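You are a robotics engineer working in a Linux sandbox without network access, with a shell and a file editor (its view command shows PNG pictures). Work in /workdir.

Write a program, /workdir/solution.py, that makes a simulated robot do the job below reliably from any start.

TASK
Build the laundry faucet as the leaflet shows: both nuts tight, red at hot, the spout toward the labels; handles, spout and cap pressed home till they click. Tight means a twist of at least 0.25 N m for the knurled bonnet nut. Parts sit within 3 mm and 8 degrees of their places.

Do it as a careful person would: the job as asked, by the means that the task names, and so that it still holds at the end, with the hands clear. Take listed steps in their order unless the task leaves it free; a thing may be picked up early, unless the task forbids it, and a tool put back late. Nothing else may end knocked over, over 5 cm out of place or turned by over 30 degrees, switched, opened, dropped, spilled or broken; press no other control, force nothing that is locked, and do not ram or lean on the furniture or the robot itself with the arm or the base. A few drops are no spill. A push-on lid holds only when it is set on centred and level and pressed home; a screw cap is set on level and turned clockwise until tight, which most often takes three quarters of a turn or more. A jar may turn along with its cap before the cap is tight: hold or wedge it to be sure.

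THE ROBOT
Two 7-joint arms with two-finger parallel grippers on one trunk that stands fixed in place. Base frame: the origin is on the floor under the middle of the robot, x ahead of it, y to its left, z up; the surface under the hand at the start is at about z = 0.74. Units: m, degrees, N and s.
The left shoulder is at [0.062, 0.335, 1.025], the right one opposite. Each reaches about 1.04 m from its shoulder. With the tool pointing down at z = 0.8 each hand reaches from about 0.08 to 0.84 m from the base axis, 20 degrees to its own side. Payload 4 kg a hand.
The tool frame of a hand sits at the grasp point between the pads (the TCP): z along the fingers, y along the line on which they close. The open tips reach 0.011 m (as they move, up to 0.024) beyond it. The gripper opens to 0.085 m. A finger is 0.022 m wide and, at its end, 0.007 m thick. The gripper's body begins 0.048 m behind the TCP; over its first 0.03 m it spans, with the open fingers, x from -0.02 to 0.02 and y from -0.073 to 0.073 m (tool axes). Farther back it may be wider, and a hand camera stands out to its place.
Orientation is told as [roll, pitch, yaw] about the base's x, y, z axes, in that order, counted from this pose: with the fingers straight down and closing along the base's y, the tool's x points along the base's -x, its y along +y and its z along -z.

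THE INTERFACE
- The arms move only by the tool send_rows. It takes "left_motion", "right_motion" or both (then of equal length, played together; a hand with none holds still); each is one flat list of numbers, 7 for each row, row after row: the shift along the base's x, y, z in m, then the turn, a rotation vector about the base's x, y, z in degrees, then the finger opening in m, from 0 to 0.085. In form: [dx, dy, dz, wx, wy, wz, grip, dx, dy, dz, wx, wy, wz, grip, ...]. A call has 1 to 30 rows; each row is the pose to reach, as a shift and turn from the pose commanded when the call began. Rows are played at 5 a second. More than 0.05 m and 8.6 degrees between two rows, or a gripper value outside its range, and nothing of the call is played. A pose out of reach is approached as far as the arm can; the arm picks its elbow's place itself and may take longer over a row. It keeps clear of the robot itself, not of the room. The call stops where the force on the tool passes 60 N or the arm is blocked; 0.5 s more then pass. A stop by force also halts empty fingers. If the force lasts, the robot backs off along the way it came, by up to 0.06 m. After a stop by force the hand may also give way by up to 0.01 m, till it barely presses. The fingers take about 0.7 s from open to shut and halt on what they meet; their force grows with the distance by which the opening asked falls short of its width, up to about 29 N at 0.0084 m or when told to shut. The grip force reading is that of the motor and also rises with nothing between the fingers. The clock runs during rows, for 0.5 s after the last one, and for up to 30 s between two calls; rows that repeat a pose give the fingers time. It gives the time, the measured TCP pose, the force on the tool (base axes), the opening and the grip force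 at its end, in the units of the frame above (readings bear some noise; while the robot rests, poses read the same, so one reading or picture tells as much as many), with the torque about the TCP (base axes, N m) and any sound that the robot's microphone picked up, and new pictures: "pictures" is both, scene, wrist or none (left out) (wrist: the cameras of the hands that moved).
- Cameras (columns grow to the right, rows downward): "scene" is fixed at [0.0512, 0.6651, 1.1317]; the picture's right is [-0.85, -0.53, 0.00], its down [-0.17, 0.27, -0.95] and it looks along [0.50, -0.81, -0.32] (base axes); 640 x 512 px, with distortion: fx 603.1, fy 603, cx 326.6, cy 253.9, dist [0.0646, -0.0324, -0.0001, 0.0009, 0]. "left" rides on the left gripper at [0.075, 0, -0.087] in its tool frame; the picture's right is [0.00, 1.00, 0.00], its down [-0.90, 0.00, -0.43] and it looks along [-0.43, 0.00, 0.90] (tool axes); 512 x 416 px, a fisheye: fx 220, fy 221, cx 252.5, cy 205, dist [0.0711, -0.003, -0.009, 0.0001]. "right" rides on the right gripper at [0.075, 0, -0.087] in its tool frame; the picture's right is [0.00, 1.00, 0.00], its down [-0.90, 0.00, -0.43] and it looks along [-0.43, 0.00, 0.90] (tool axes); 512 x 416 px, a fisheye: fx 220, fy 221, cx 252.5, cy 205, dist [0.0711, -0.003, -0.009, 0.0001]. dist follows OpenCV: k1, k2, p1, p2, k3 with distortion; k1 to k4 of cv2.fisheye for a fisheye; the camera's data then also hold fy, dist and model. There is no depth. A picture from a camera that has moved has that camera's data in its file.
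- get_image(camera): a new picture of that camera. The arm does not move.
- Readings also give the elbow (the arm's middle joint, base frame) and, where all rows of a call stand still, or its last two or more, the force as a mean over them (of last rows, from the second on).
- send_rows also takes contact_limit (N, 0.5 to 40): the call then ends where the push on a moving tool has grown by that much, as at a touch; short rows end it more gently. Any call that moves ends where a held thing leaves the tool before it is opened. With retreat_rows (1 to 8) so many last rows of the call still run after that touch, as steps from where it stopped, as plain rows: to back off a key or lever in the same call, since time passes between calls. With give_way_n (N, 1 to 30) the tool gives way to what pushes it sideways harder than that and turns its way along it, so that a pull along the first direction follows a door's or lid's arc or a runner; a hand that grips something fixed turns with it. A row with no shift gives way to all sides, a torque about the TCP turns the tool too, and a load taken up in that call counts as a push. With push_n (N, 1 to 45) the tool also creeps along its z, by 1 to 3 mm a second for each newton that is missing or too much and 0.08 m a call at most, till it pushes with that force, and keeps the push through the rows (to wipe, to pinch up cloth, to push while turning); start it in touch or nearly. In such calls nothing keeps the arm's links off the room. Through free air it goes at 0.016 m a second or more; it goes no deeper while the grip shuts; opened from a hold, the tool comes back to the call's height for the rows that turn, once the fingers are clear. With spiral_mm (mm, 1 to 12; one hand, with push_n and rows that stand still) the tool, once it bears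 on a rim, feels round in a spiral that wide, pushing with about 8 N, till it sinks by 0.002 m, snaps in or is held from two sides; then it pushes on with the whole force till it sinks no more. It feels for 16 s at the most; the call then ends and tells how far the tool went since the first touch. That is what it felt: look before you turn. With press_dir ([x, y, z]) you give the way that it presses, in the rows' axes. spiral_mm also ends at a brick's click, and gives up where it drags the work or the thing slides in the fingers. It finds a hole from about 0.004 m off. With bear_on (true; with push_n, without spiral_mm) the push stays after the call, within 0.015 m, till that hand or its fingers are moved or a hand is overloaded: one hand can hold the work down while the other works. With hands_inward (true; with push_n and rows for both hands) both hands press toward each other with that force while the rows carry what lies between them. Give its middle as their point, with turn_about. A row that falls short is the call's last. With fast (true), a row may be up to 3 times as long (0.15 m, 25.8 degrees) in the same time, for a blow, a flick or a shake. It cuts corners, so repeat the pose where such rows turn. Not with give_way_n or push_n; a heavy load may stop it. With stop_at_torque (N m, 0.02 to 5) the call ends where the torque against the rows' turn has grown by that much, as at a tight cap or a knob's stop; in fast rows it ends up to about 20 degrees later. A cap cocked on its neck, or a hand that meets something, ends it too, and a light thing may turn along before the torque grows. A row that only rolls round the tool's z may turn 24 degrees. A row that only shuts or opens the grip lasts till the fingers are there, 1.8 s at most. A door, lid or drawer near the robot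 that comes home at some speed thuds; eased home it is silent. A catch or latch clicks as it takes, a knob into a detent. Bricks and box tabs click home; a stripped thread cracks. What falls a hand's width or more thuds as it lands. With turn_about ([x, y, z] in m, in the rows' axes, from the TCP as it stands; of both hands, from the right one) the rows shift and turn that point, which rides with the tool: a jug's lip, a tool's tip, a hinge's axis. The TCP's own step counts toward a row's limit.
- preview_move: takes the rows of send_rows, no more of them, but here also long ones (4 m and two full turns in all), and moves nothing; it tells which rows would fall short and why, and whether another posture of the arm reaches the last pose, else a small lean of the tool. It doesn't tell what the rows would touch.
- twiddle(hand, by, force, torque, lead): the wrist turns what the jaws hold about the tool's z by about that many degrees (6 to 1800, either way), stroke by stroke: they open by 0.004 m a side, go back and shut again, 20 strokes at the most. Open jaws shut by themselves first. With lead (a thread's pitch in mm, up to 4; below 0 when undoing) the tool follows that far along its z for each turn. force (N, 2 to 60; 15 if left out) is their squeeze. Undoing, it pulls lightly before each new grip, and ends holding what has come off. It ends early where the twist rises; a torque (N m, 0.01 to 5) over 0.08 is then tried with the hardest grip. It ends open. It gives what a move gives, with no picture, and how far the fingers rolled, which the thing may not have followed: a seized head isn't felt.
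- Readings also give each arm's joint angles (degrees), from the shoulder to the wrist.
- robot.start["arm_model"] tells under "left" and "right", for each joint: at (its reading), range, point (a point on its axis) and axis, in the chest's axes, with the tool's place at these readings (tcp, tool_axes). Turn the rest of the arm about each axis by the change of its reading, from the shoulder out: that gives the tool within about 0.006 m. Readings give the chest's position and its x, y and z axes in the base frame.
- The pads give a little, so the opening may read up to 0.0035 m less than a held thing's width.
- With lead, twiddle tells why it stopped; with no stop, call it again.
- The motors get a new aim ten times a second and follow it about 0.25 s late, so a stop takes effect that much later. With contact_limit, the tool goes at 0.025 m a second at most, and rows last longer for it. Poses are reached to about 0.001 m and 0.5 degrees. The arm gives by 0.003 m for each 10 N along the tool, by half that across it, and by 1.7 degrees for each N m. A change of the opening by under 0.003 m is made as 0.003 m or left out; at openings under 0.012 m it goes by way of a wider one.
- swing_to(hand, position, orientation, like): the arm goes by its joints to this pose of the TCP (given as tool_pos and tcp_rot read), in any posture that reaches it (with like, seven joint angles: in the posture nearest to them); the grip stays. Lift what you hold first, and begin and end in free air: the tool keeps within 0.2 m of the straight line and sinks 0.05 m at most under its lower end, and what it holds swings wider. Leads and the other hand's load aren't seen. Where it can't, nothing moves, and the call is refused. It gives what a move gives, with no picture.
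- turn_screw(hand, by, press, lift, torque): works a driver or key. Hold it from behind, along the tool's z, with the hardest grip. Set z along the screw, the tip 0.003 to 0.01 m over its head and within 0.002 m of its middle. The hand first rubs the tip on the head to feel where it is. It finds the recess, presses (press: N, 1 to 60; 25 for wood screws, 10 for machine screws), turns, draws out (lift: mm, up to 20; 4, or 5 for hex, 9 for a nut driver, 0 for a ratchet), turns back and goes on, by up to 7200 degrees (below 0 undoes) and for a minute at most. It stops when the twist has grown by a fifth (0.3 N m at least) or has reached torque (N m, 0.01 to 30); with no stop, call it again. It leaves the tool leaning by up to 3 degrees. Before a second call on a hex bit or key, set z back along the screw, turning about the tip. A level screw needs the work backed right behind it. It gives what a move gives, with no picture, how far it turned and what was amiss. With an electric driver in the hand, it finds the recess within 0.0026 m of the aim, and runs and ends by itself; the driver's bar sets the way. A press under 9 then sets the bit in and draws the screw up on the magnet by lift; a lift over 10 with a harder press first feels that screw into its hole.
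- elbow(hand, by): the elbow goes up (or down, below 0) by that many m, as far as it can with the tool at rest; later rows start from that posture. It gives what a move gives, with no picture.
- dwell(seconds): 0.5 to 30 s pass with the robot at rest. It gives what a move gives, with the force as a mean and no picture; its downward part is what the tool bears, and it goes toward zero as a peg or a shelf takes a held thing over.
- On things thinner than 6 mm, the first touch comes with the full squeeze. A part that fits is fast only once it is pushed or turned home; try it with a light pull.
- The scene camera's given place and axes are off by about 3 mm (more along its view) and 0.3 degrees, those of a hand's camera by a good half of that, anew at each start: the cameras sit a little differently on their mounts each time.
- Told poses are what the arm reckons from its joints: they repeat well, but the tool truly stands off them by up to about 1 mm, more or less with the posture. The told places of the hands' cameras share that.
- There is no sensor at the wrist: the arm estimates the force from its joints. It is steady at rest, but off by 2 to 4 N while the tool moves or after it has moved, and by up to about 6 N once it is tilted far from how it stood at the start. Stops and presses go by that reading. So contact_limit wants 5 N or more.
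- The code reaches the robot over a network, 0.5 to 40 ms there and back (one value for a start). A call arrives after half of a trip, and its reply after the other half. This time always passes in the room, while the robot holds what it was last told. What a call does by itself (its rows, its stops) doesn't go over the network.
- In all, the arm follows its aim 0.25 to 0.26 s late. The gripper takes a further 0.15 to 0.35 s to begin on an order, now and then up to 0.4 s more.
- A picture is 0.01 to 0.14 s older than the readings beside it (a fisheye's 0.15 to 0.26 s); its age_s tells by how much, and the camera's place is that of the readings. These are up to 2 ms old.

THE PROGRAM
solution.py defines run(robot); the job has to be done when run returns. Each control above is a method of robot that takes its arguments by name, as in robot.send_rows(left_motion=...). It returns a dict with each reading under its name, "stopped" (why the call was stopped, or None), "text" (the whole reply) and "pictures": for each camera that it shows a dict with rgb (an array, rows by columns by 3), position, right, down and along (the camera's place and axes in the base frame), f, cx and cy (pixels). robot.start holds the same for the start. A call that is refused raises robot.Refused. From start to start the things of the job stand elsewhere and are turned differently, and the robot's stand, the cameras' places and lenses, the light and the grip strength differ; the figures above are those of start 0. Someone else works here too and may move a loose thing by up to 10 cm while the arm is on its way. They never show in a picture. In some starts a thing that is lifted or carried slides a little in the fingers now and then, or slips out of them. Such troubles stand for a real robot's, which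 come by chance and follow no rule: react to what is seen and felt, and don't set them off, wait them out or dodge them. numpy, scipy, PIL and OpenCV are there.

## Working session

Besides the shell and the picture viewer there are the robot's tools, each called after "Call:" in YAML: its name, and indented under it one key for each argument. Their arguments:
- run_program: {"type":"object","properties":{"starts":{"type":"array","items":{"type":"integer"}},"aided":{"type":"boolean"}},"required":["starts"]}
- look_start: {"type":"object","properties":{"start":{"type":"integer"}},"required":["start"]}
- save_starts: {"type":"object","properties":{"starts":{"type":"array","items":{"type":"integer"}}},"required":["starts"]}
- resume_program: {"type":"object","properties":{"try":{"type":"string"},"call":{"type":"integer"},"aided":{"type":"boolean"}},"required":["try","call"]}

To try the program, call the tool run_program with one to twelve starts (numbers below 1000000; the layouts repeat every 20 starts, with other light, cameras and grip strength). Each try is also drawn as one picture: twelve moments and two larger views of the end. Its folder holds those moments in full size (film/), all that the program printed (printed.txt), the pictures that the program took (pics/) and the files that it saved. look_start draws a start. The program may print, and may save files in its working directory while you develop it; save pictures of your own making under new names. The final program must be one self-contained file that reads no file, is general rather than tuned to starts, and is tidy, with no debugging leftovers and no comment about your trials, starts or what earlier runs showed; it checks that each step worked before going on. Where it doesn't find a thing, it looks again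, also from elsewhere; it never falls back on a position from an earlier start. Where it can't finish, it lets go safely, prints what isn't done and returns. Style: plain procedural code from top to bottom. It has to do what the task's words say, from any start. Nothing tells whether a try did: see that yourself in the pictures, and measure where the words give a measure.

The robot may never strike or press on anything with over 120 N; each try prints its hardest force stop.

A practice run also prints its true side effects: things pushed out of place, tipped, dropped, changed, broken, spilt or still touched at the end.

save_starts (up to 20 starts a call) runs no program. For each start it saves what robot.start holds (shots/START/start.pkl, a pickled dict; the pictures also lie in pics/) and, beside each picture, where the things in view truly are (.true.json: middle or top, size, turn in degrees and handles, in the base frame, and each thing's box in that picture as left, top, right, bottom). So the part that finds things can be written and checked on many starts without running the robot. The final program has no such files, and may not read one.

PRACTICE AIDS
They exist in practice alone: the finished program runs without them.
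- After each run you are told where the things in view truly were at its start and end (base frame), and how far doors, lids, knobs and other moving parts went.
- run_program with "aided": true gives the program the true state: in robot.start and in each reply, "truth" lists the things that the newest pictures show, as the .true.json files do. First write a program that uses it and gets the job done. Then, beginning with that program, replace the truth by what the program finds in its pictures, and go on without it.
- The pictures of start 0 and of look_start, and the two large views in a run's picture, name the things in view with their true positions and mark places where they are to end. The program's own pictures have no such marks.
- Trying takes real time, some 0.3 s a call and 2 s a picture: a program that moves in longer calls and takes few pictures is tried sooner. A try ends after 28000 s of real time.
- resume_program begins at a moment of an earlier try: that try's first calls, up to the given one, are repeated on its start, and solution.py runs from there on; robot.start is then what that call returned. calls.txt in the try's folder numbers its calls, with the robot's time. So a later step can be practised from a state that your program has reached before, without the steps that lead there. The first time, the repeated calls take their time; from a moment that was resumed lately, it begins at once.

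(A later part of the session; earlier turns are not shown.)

View /tmp/m_scene.png

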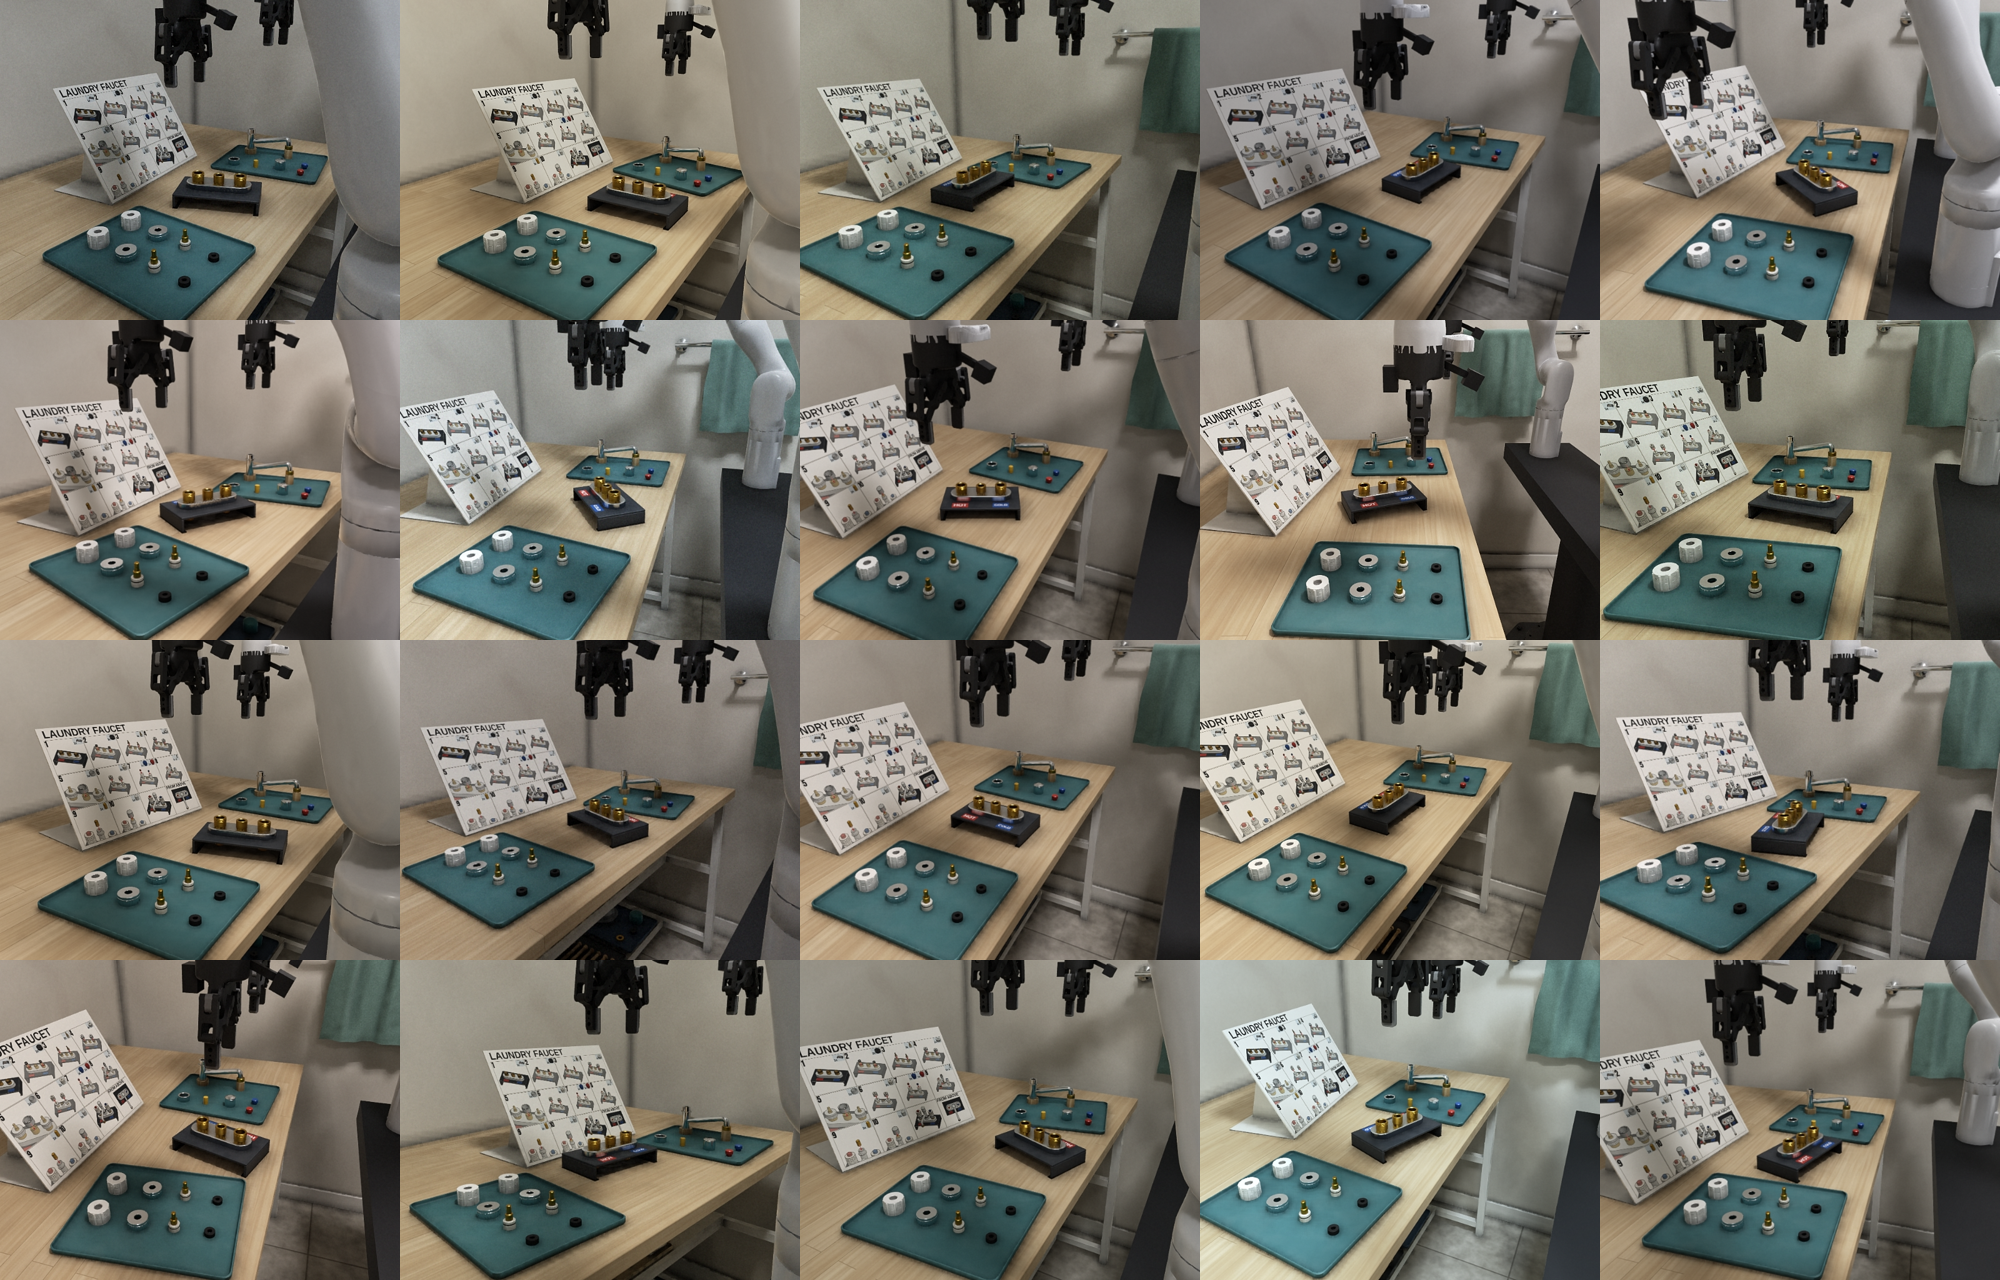

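View /tmp/m_right.png

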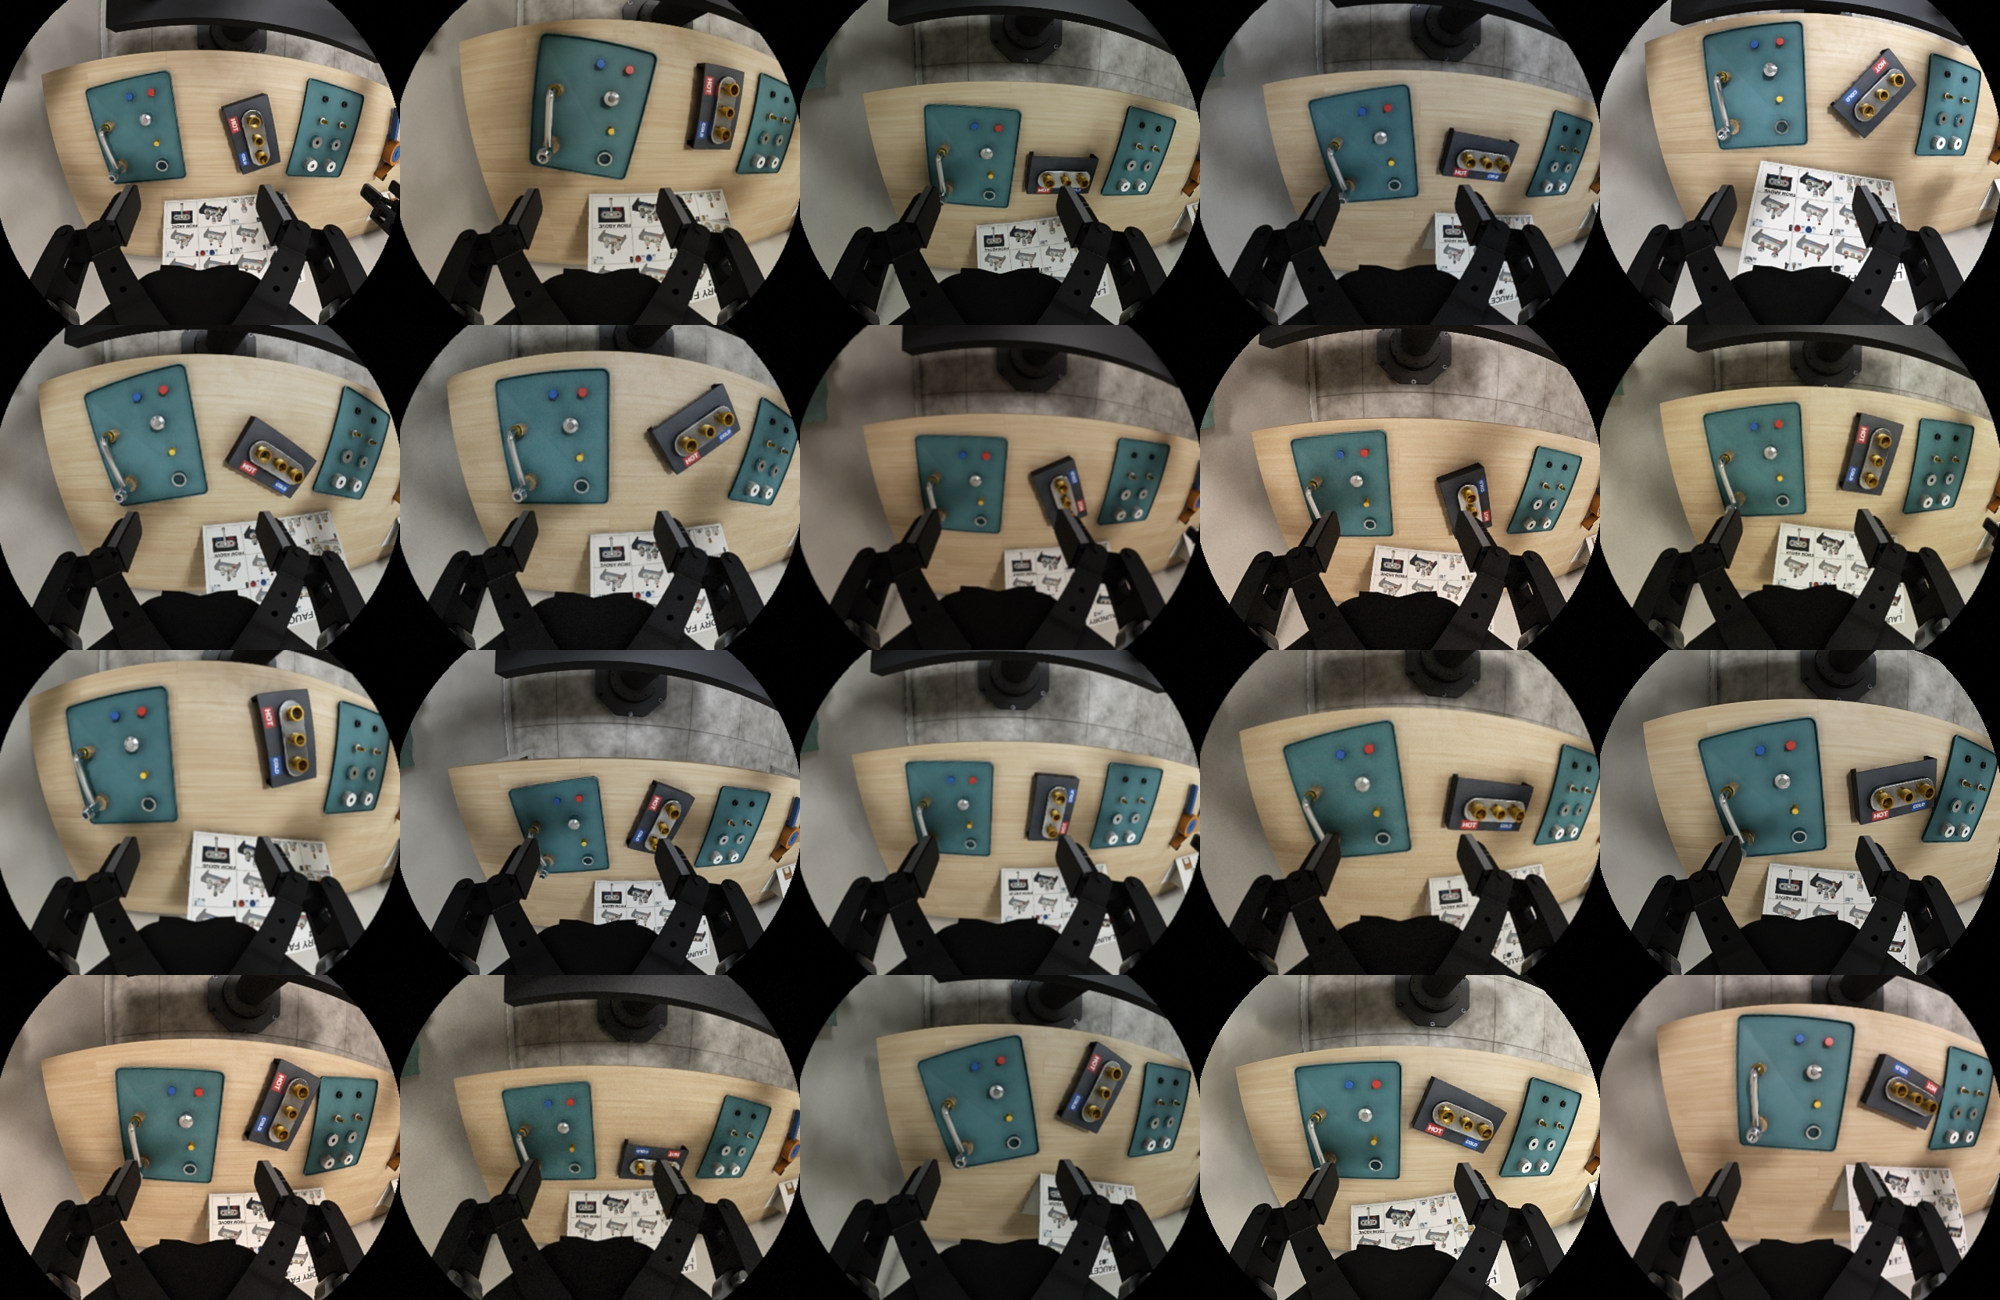

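```bash
cd /workdir; python3 -c "
from PIL import Image
im=Image.open('shots/19/pics/000_scene.png').crop((0,80,320,350)).resize((1600,1350),Image.LANCZOS); im.save('/tmp/a.png')
"; grep -c . tab.txt; awk '{print $1,$2,$3}' tab.txt | grep -v '^---' | sed 's/\[.*//' | sort | uniq -c
```

```text
340
     20 blue index plug
     20 breaker cap 
     20 breaker float 
     20 faucet body 
     40 faucet handle 
     40 knurled bonnet nut
     20 red index plug
     40 rubber valve seat
     20 spout collar 
     20 swing spout 
      9 teal spout tray
     11 teal valve tray
     40 valve cartridge 
```

View /tmp/a.png

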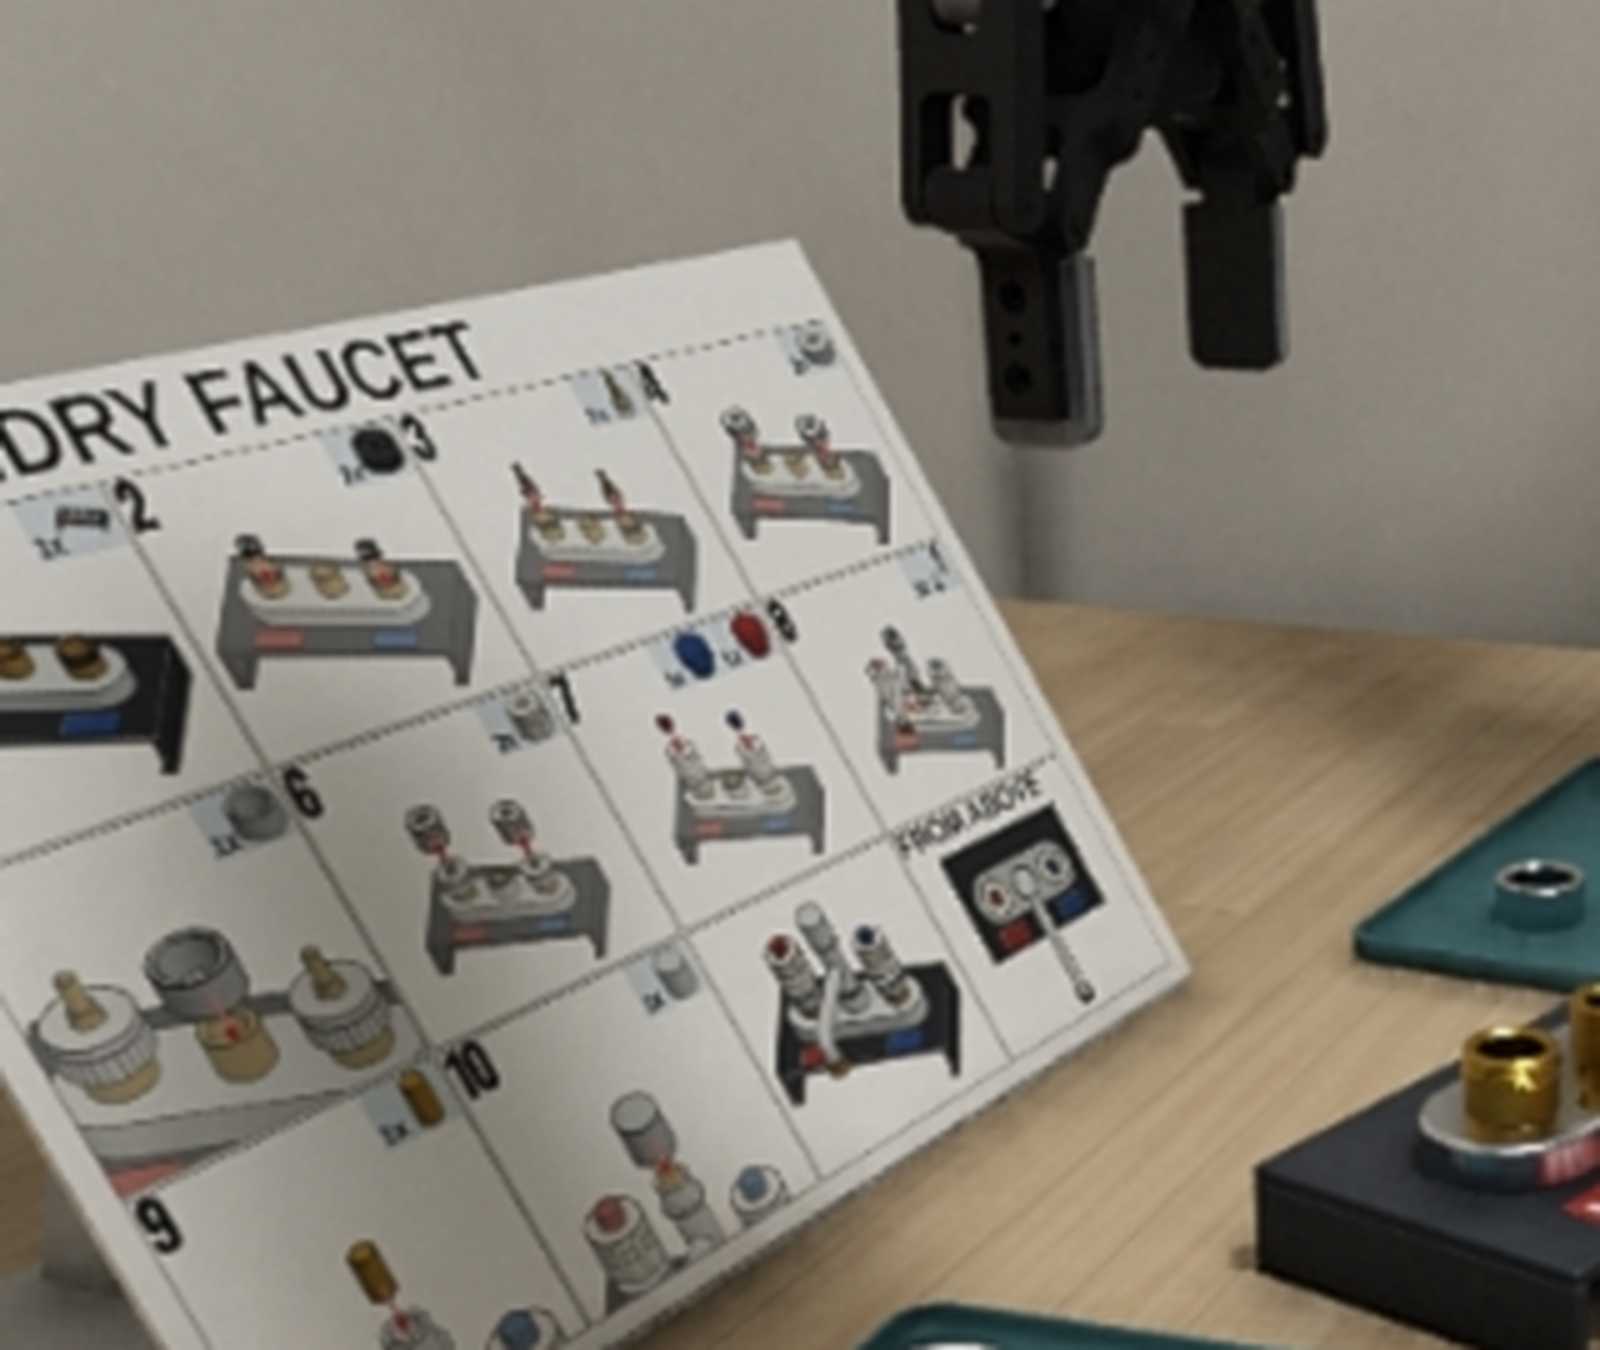

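```bash
cd /workdir; mkdir -p dev; cat > dev/base.py <<'E'
import numpy as np, cv2, pickle, time
from scipy.spatial.transform import Rotation as Rot
R0=np.diag([-1.,1,-1])
S={}
def rot(rpy): return Rot.from_euler('xyz',rpy,degrees=True).as_matrix()@R0
def note(r):
    S['r']=r
    if r.get('truth'): S['truth']=r['truth']
    return r
def pose(h):
    r=S['r']; return np.array(r[h+'_tool_pos']),rot(r[h+'_tcp_rot'])
def go(h,p,rpy,grip,pictures='none',step=0.04,**kw):
    rb=S['robot']
    for it in range(5):
        p0,Q=pose(h)
        d=np.array(p)-p0; w=Rot.from_matrix(rot(rpy)@Q.T).as_rotvec(degrees=True)
        n=max(1,int(np.ceil(max(np.linalg.norm(d)/step,np.linalg.norm(w)/8))))
        m=min(n,29)
        rows=[]
        for i in range(1,m+1): rows+=list(d*i/n)+list(w*i/n)+[grip]
        rows+=rows[-7:]
        r=note(rb.send_rows(**{h+'_motion':[float(x) for x in rows]},pictures=pictures if m==n else 'none',**kw))
        if r['stopped']: print('stopped',r['stopped'])
        if m==n or r['stopped']: break
    return r
def snap(h,name):
    r=S['robot'].get_image(camera=h)
    pickle.dump((r['pictures'][h],{k:v for k,v in S['r'].items() if k!='pictures'}),open(name+'.pkl','wb'))
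    return r
def camera_at(h,c,rpy,grip=0.085):
    return go(h,np.array(c)-rot(rpy)@np.array([0.075,0,-0.087]),rpy,grip)
E
cat dev/base.py > solution.py; cat >> solution.py <<'E'
def run(robot):
    S['robot']=robot; note(robot.start)
    T={}
    for t in robot.start['truth']:
        print(t); T.setdefault(t['name'],[]).append(np.array(t['centre']))
    b=T['faucet body'][0]
    go('left',[0.45,0.35,1.05],[0,0,0],0.085)
    for i,(y,z) in enumerate([(-0.05,0.98),(0.05,0.98),(-0.15,0.98),(-0.15,0.92),(-0.05,0.92),(0.05,0.92)]):
        r=camera_at('right',[0.56,y,z],[0,-20,0]); snap('right',f'leaf{i}')
    print(r['text'])
    go('right',[0.45,-0.07,1.0],[0,0,0],0.085)
    for i,yaw in enumerate([20,-70]):
        go('right',[b[0],b[1],0.84],[0,0,yaw],0.085); snap('right',f'body{i}')
    go('right',[b[0],b[1],0.9],[0,0,0],0.085)
    for n in ['red index plug','breaker cap','breaker float','spout collar']:
        c=T[n][0]
        go('right',[c[0]+0.02,c[1],0.81],[0,0,0],0.085); snap('right',n.replace(' ','_'))
    go('right',[c[0],c[1],0.9],[0,0,0],0.085)
    go('right',[0.56,-0.456,0.9],[0,0,0],0.085)
    go('right',[0.56,-0.456,0.86],[0,0,0],0.085);snap('right','spout0')
    go('right',[0.54,-0.456,0.86],[0,0,-90],0.085);snap('right','spout1')
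    go('right',[0.45,-0.35,1.0],[0,0,0],0.085)
    for n in ['rubber valve seat','valve cartridge','knurled bonnet nut','faucet handle']:
        c=T[n][0]
        go('left',[c[0]+0.02,c[1],0.9],[0,0,0],0.085)
        r=go('left',[c[0]+0.02,c[1],0.81],[0,0,0],0.085); snap('left',n.replace(' ','_'))
    print(r['text']); print(r.keys())
E
```

```text
(no output)
```

Call:
run_program:
  starts: [0]
  aided: true

```text
start 0: the program ran to its end; ended at 49 s after 46 calls; force stops 0; side effects: none; picture: runs/002_start0/film.png
truly, at the start (base frame, m): faucet body middle [0.465, -0.07, 0.776], turned 20.0 degrees; rubber valve seat middle [0.351, 0.24, 0.748], turned -93.0 degrees; valve cartridge middle [0.416, 0.236, 0.764], turned -93.0 degrees; red index plug middle [0.351, -0.34, 0.752], turned -83.0 degrees; rubber valve seat middle [0.346, 0.155, 0.748], turned -93.0 degrees; valve cartridge middle [0.411, 0.151, 0.764], turned -93.0 degrees; blue index plug middle [0.358, -0.4, 0.752], turned -83.0 degrees; spout collar middle [0.556, -0.326, 0.753], turned -83.0 degrees; breaker float middle [0.486, -0.334, 0.755], turned -83.0 degrees; knurled bonnet nut middle [0.484, 0.232, 0.752], turned -93.0 degrees; faucet handle middle [0.559, 0.227, 0.758], turned -93.0 degrees; knurled bonnet nut middle [0.479, 0.147, 0.752], turned -93.0 degrees; faucet handle middle [0.554, 0.142, 0.758], turned -93.0 degrees; swing spout middle [0.499, -0.464, 0.786], turned -83.0 degrees; breaker cap middle [0.419, -0.357, 0.76], turned -83.0 degrees; teal valve tray middle [0.454, 0.198, 0.746], turned -93.0 degrees
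truly, at the end (base frame, m): faucet body middle [0.465, -0.07, 0.776], turned 20.0 degrees; rubber valve seat middle [0.351, 0.24, 0.748], turned -93.0 degrees; valve cartridge middle [0.416, 0.236, 0.764], turned -93.0 degrees; red index plug middle [0.351, -0.34, 0.752], turned -83.0 degrees; rubber valve seat middle [0.346, 0.155, 0.748], turned -93.0 degrees; valve cartridge middle [0.411, 0.151, 0.764], turned -93.0 degrees; blue index plug middle [0.358, -0.4, 0.752], turned -83.0 degrees; spout collar middle [0.556, -0.326, 0.753], turned -83.0 degrees; breaker float middle [0.486, -0.334, 0.755], turned -83.0 degrees; knurled bonnet nut middle [0.484, 0.232, 0.752], turned -93.0 degrees; faucet handle middle [0.559, 0.227, 0.758], turned -93.0 degrees; knurled bonnet nut middle [0.479, 0.147, 0.752], turned -93.0 degrees; faucet handle middle [0.554, 0.142, 0.758], turned -93.0 degrees; swing spout middle [0.499, -0.464, 0.786], turned -83.0 degrees; breaker cap middle [0.419, -0.357, 0.76], turned -83.0 degrees; teal valve tray middle [0.454, 0.198, 0.746], turned -93.0 degrees
faucet handle', 'centre': [0.554, 0.142, 0.758], 'size': [0.038, 0.038, 0.029], 'yaw': -93.0, 'tilt': 0, 'foot_top_z': [0.744, 0.773]}
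{'name': 'swing spout', 'centre': [0.499, -0.464, 0.786], 'size': [0.031, 0.155, 0.084], 'yaw': -83.0, 'tilt': 0, 'foot_top_z': [0.744, 0.828], 'handles': [[0.561, -0.456, 0.794]]}
{'name': 'breaker cap', 'centre': [0.419, -0.357, 0.76], 'size': [0.031, 0.031, 0.032], 'yaw': -83.0, 'tilt': 0, 'foot_top_z': [0.744, 0.775]}
{'name': 'teal valve tray', 'centre': [0.454, 0.198, 0.746], 'size': [0.25, 0.31, 0.012], 'yaw': -93.0, 'tilt': 0, 'foot_top_z': [0.74, 0.752]}
clock: 12.4
left_tool_pos: [0.4497, 0.3498, 1.0505]
left_tcp_rot: [0.0, 0.0, 0.0]
left_ft_force: [0.1, 2.9, 2.3]
left_moment: [-0.57, 0.11, 0.04]
left_width: 0.0852
left_grasp_force: 0.0
left_joint angles: [-27.3, 14.2, -30.8, 91.6, 7.4, 76.3, 175.5]
left_elbow: [0.1461, 0.381, 1.434]
right_tool_pos: [0.6604, 0.0496, 0.8648]
right_tcp_rot: [-0.1, -20.1, 0.1]
right_ft_force: [1.8, 1.0, -0.3]
right_moment: [-0.11, 0.18, -0.11]
right_width: 0.0852
right_grasp_force: 0.1
right_joint angles: [18.1, 62.2, -51.5, 59.3, 64.6, 67.9, 112.2]
right_elbow: [0.414, -0.222, 1.2252]
right joints allow a turn about the tool's z of: [340.0, -60.0]
chest position: [0.0, 0.0, 1.0249]
chest axes: [[1.0, 0.0, 0.0], [0.0, 1.0, 0.0], [0.0, 0.0, 1.0]]
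clock: 49.1
left_tool_pos: [0.5789, 0.2275, 0.8097]
left_tcp_rot: [-0.1, -0.1, 0.0]
left_ft_force: [0.3, 2.7, 0.5]
left_moment: [-0.66, 0.02, -0.15]
left_width: 0.0852
left_grasp_force: 0.1
left_joint angles: [-4.2, 47.4, -26.6, 86.6, 24.8, 51.7, 149.6]
left_elbow: [0.367, 0.359, 1.3109]
right_tool_pos: [0.4494, -0.3502, 0.9993]
right_tcp_rot: [0.3, -0.1, -0.3]
right_ft_force: [0.6, -1.9, -0.3]
right_moment: [0.18, 0.08, -0.02]
right_width: 0.0852
right_grasp_force: 0.1
right_joint angles: [-53.3, 37.3, -82.7, 97.9, 37.5, 79.0, 144.0]
right_elbow: [0.1998, -0.537, 1.3631]
left joints allow a turn about the tool's z of: [50.0, -360.0]
chest position: [0.0, 0.0, 1.0249]
chest axes: [[1.0, 0.0, 0.0], [0.0, 1.0, 0.0], [0.0, 0.0, 1.0]]
dict_keys(['stopped', 'text', 'clock', 'left_tool_pos', 'left_tcp_rot', 'left_ft_force', 'left_moment', 'left_width', 'left_grasp_force', 'left_joint angles', 'left_elbow', 'right_tool_pos', 'right_tcp_rot', 'right_ft_force', 'right_moment', 'right_width', 'right_grasp_force', 'right_joint angles', 'right_elbow', "left joints allow a turn about the tool's z of", 'chest position', 'chest axes', 'truth', 'pictures'])
```

```bash
cd /workdir; ls -R runs/002_start0 | head -80; head -30 runs/002_start0/calls.txt | cut -c1-250
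```

```text
runs/002_start0:
body0.pkl
body1.pkl
breaker_cap.pkl
breaker_float.pkl
calls.txt
faucet_handle.pkl
film
film.png
knurled_bonnet_nut.pkl
leaf0.pkl
leaf1.pkl
leaf2.pkl
leaf3.pkl
leaf4.pkl
leaf5.pkl
pics
printed.txt
red_index_plug.pkl
rubber_valve_seat.pkl
solution.py
spout0.pkl
spout1.pkl
spout_collar.pkl
valve_cartridge.pkl

runs/002_start0/film:
00_0s.png
01_5s.png
02_11s.png
03_11s.png
04_16s.png
05_22s.png
06_28s.png
07_35s.png
08_40s.png
09_40s.png
10_45s.png
11_49s.png

runs/002_start0/pics:
000_left.json
000_left.png
000_right.json
000_right.png
000_scene.json
000_scene.png
004_right.json
004_right.png
006_right.json
006_right.png
008_right.json
008_right.png
010_right.json
010_right.png
013_right.json
013_right.png
015_right.json
015_right.png
019_right.json
019_right.png
021_right.json
021_right.png
025_right.json
025_right.png
027_right.json
027_right.png
029_right.json
029_right.png
032_right.json
032_right.png
036_right.json
036_right.png
039_right.json
039_right.png
044_left.json
044_left.png
047_left.json
047_left.png
051_left.json
1 2.3 s send_rows
2 5.0 s send_rows
3 5.0 s get_image
4 6.5 s send_rows
5 6.5 s get_image
6 8.4 s send_rows
7 8.4 s get_image
8 9.6 s send_rows
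9 9.6 s get_image
10 10.9 s send_rows
11 10.9 s get_image
12 12.4 s send_rows
13 12.4 s get_image
14 14.6 s send_rows
15 16.3 s send_rows
16 16.3 s get_image
17 19.4 s send_rows
18 19.5 s get_image
19 22.0 s send_rows
20 24.3 s send_rows
21 24.3 s get_image
22 25.5 s send_rows
23 25.5 s get_image
24 26.6 s send_rows
25 26.6 s get_image
26 27.8 s send_rows
27 27.8 s get_image
28 29.1 s send_rows
29 30.6 s send_rows
30 31.6 s send_rows
```

```bash
cd /workdir; cat > dev/vis.py <<'E'
import numpy as np, cv2, pickle, json
from PIL import Image
def load(fn):
    if fn.endswith('.pkl'): return pickle.load(open(fn,'rb'))[0]
    p=json.load(open(fn.replace('.png','.json')))
    p={k:(np.array(v) if isinstance(v,list) else v) for k,v in p.items()}
    p['rgb']=np.array(Image.open(fn).convert('RGB')); return p
def project(p,X):
    X=np.asarray(X,float); d=X-p['position']
    x,y,z=d@p['right'],d@p['down'],d@p['along']
    k=p['dist']
    if p['model']=='fisheye':
        r=np.hypot(x,y)+1e-12; t=np.arctan2(r,z); t2=t*t
        s=t*(1+t2*(k[0]+t2*(k[1]+t2*(k[2]+t2*k[3]))))/r
        return np.stack([p['cx']+p['f']*s*x,p['cy']+p['fy']*s*y],-1)
    x=x/z;y=y/z;r2=x*x+y*y;s=1+r2*(k[0]+r2*(k[1]+r2*k[4]))
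    return np.stack([p['cx']+p['f']*(x*s+2*k[2]*x*y+k[3]*(r2+2*x*x)),p['cy']+p['fy']*(y*s+k[2]*(r2+2*y*y)+2*k[3]*x*y)],-1)
def view(p,target,half,n=600,up=None):
    """pinhole view toward target, half = half width in m at target"""
    a=np.array(target,float)-p['position']; a/=np.linalg.norm(a)
    up=np.array([0,0,1.]) if up is None else np.array(up,float)
    r=np.cross(a,up); r/=np.linalg.norm(r); d=np.cross(a,r)
    g=np.linspace(-half,half,n)
    X=np.array(target)+g[None,:,None]*r+g[:,None,None]*d
    uv=project(p,X).astype(np.float32)
    return cv2.remap(p['rgb'],uv[...,0],uv[...,1],cv2.INTER_CUBIC)
def top(p,c,half,n=600):
    g=np.linspace(half,-half,n)
    X=np.array(c)+g[:,None,None]*np.array([1,0,0])+g[None,:,None]*np.array([0,1,0])
    uv=project(p,X).astype(np.float32)
    return cv2.remap(p['rgb'],uv[...,0],uv[...,1],cv2.INTER_CUBIC)
def grid(ims,cols,fn='/tmp/a.png'):
    h=max(i.shape[0] for i in ims);w=max(i.shape[1] for i in ims)
    rows=(len(ims)+cols-1)//cols
    M=np.zeros((h*rows,w*cols,3),np.uint8)
    for k,i in enumerate(ims): M[(k//cols)*h:(k//cols)*h+i.shape[0],(k%cols)*w:(k%cols)*w+i.shape[1]]=i
    Image.fromarray(M).save(fn)
E
cd dev; python3 -c "
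from vis import *
d='../runs/002_start0/'
grid([cv2.resize(load(d+f'leaf{i}.pkl')['rgb'][::-1,::-1],None,fx=1.3,fy=1.3,interpolation=cv2.INTER_CUBIC) for i in range(6)],3)
P={'red_index_plug':[0.351,-0.34,0.752],'breaker_cap':[0.419,-0.357,0.76],'breaker_float':[0.486,-0.334,0.755],'spout_collar':[0.556,-0.326,0.753],'rubber_valve_seat':[0.351,0.24,0.748],'valve_cartridge':[0.416,0.236,0.764],'knurled_bonnet_nut':[0.484,0.232,0.752],'faucet_handle':[0.559,0.227,0.758]}
grid([view(load(d+k+'.pkl'),v,0.03,450) for k,v in P.items()],4,'/tmp/b.png')
grid([view(load(d+'body0.pkl'),[0.465,-0.07,0.8],0.09,800),view(load(d+'body1.pkl'),[0.465,-0.07,0.8],0.09,800),view(load(d+'spout0.pkl'),[0.53,-0.46,0.79],0.09,800),view(load(d+'spout1.pkl'),[0.5,-0.46,0.79],0.1,800)],2,'/tmp/c.png')
"
```

```text
(no output)
```

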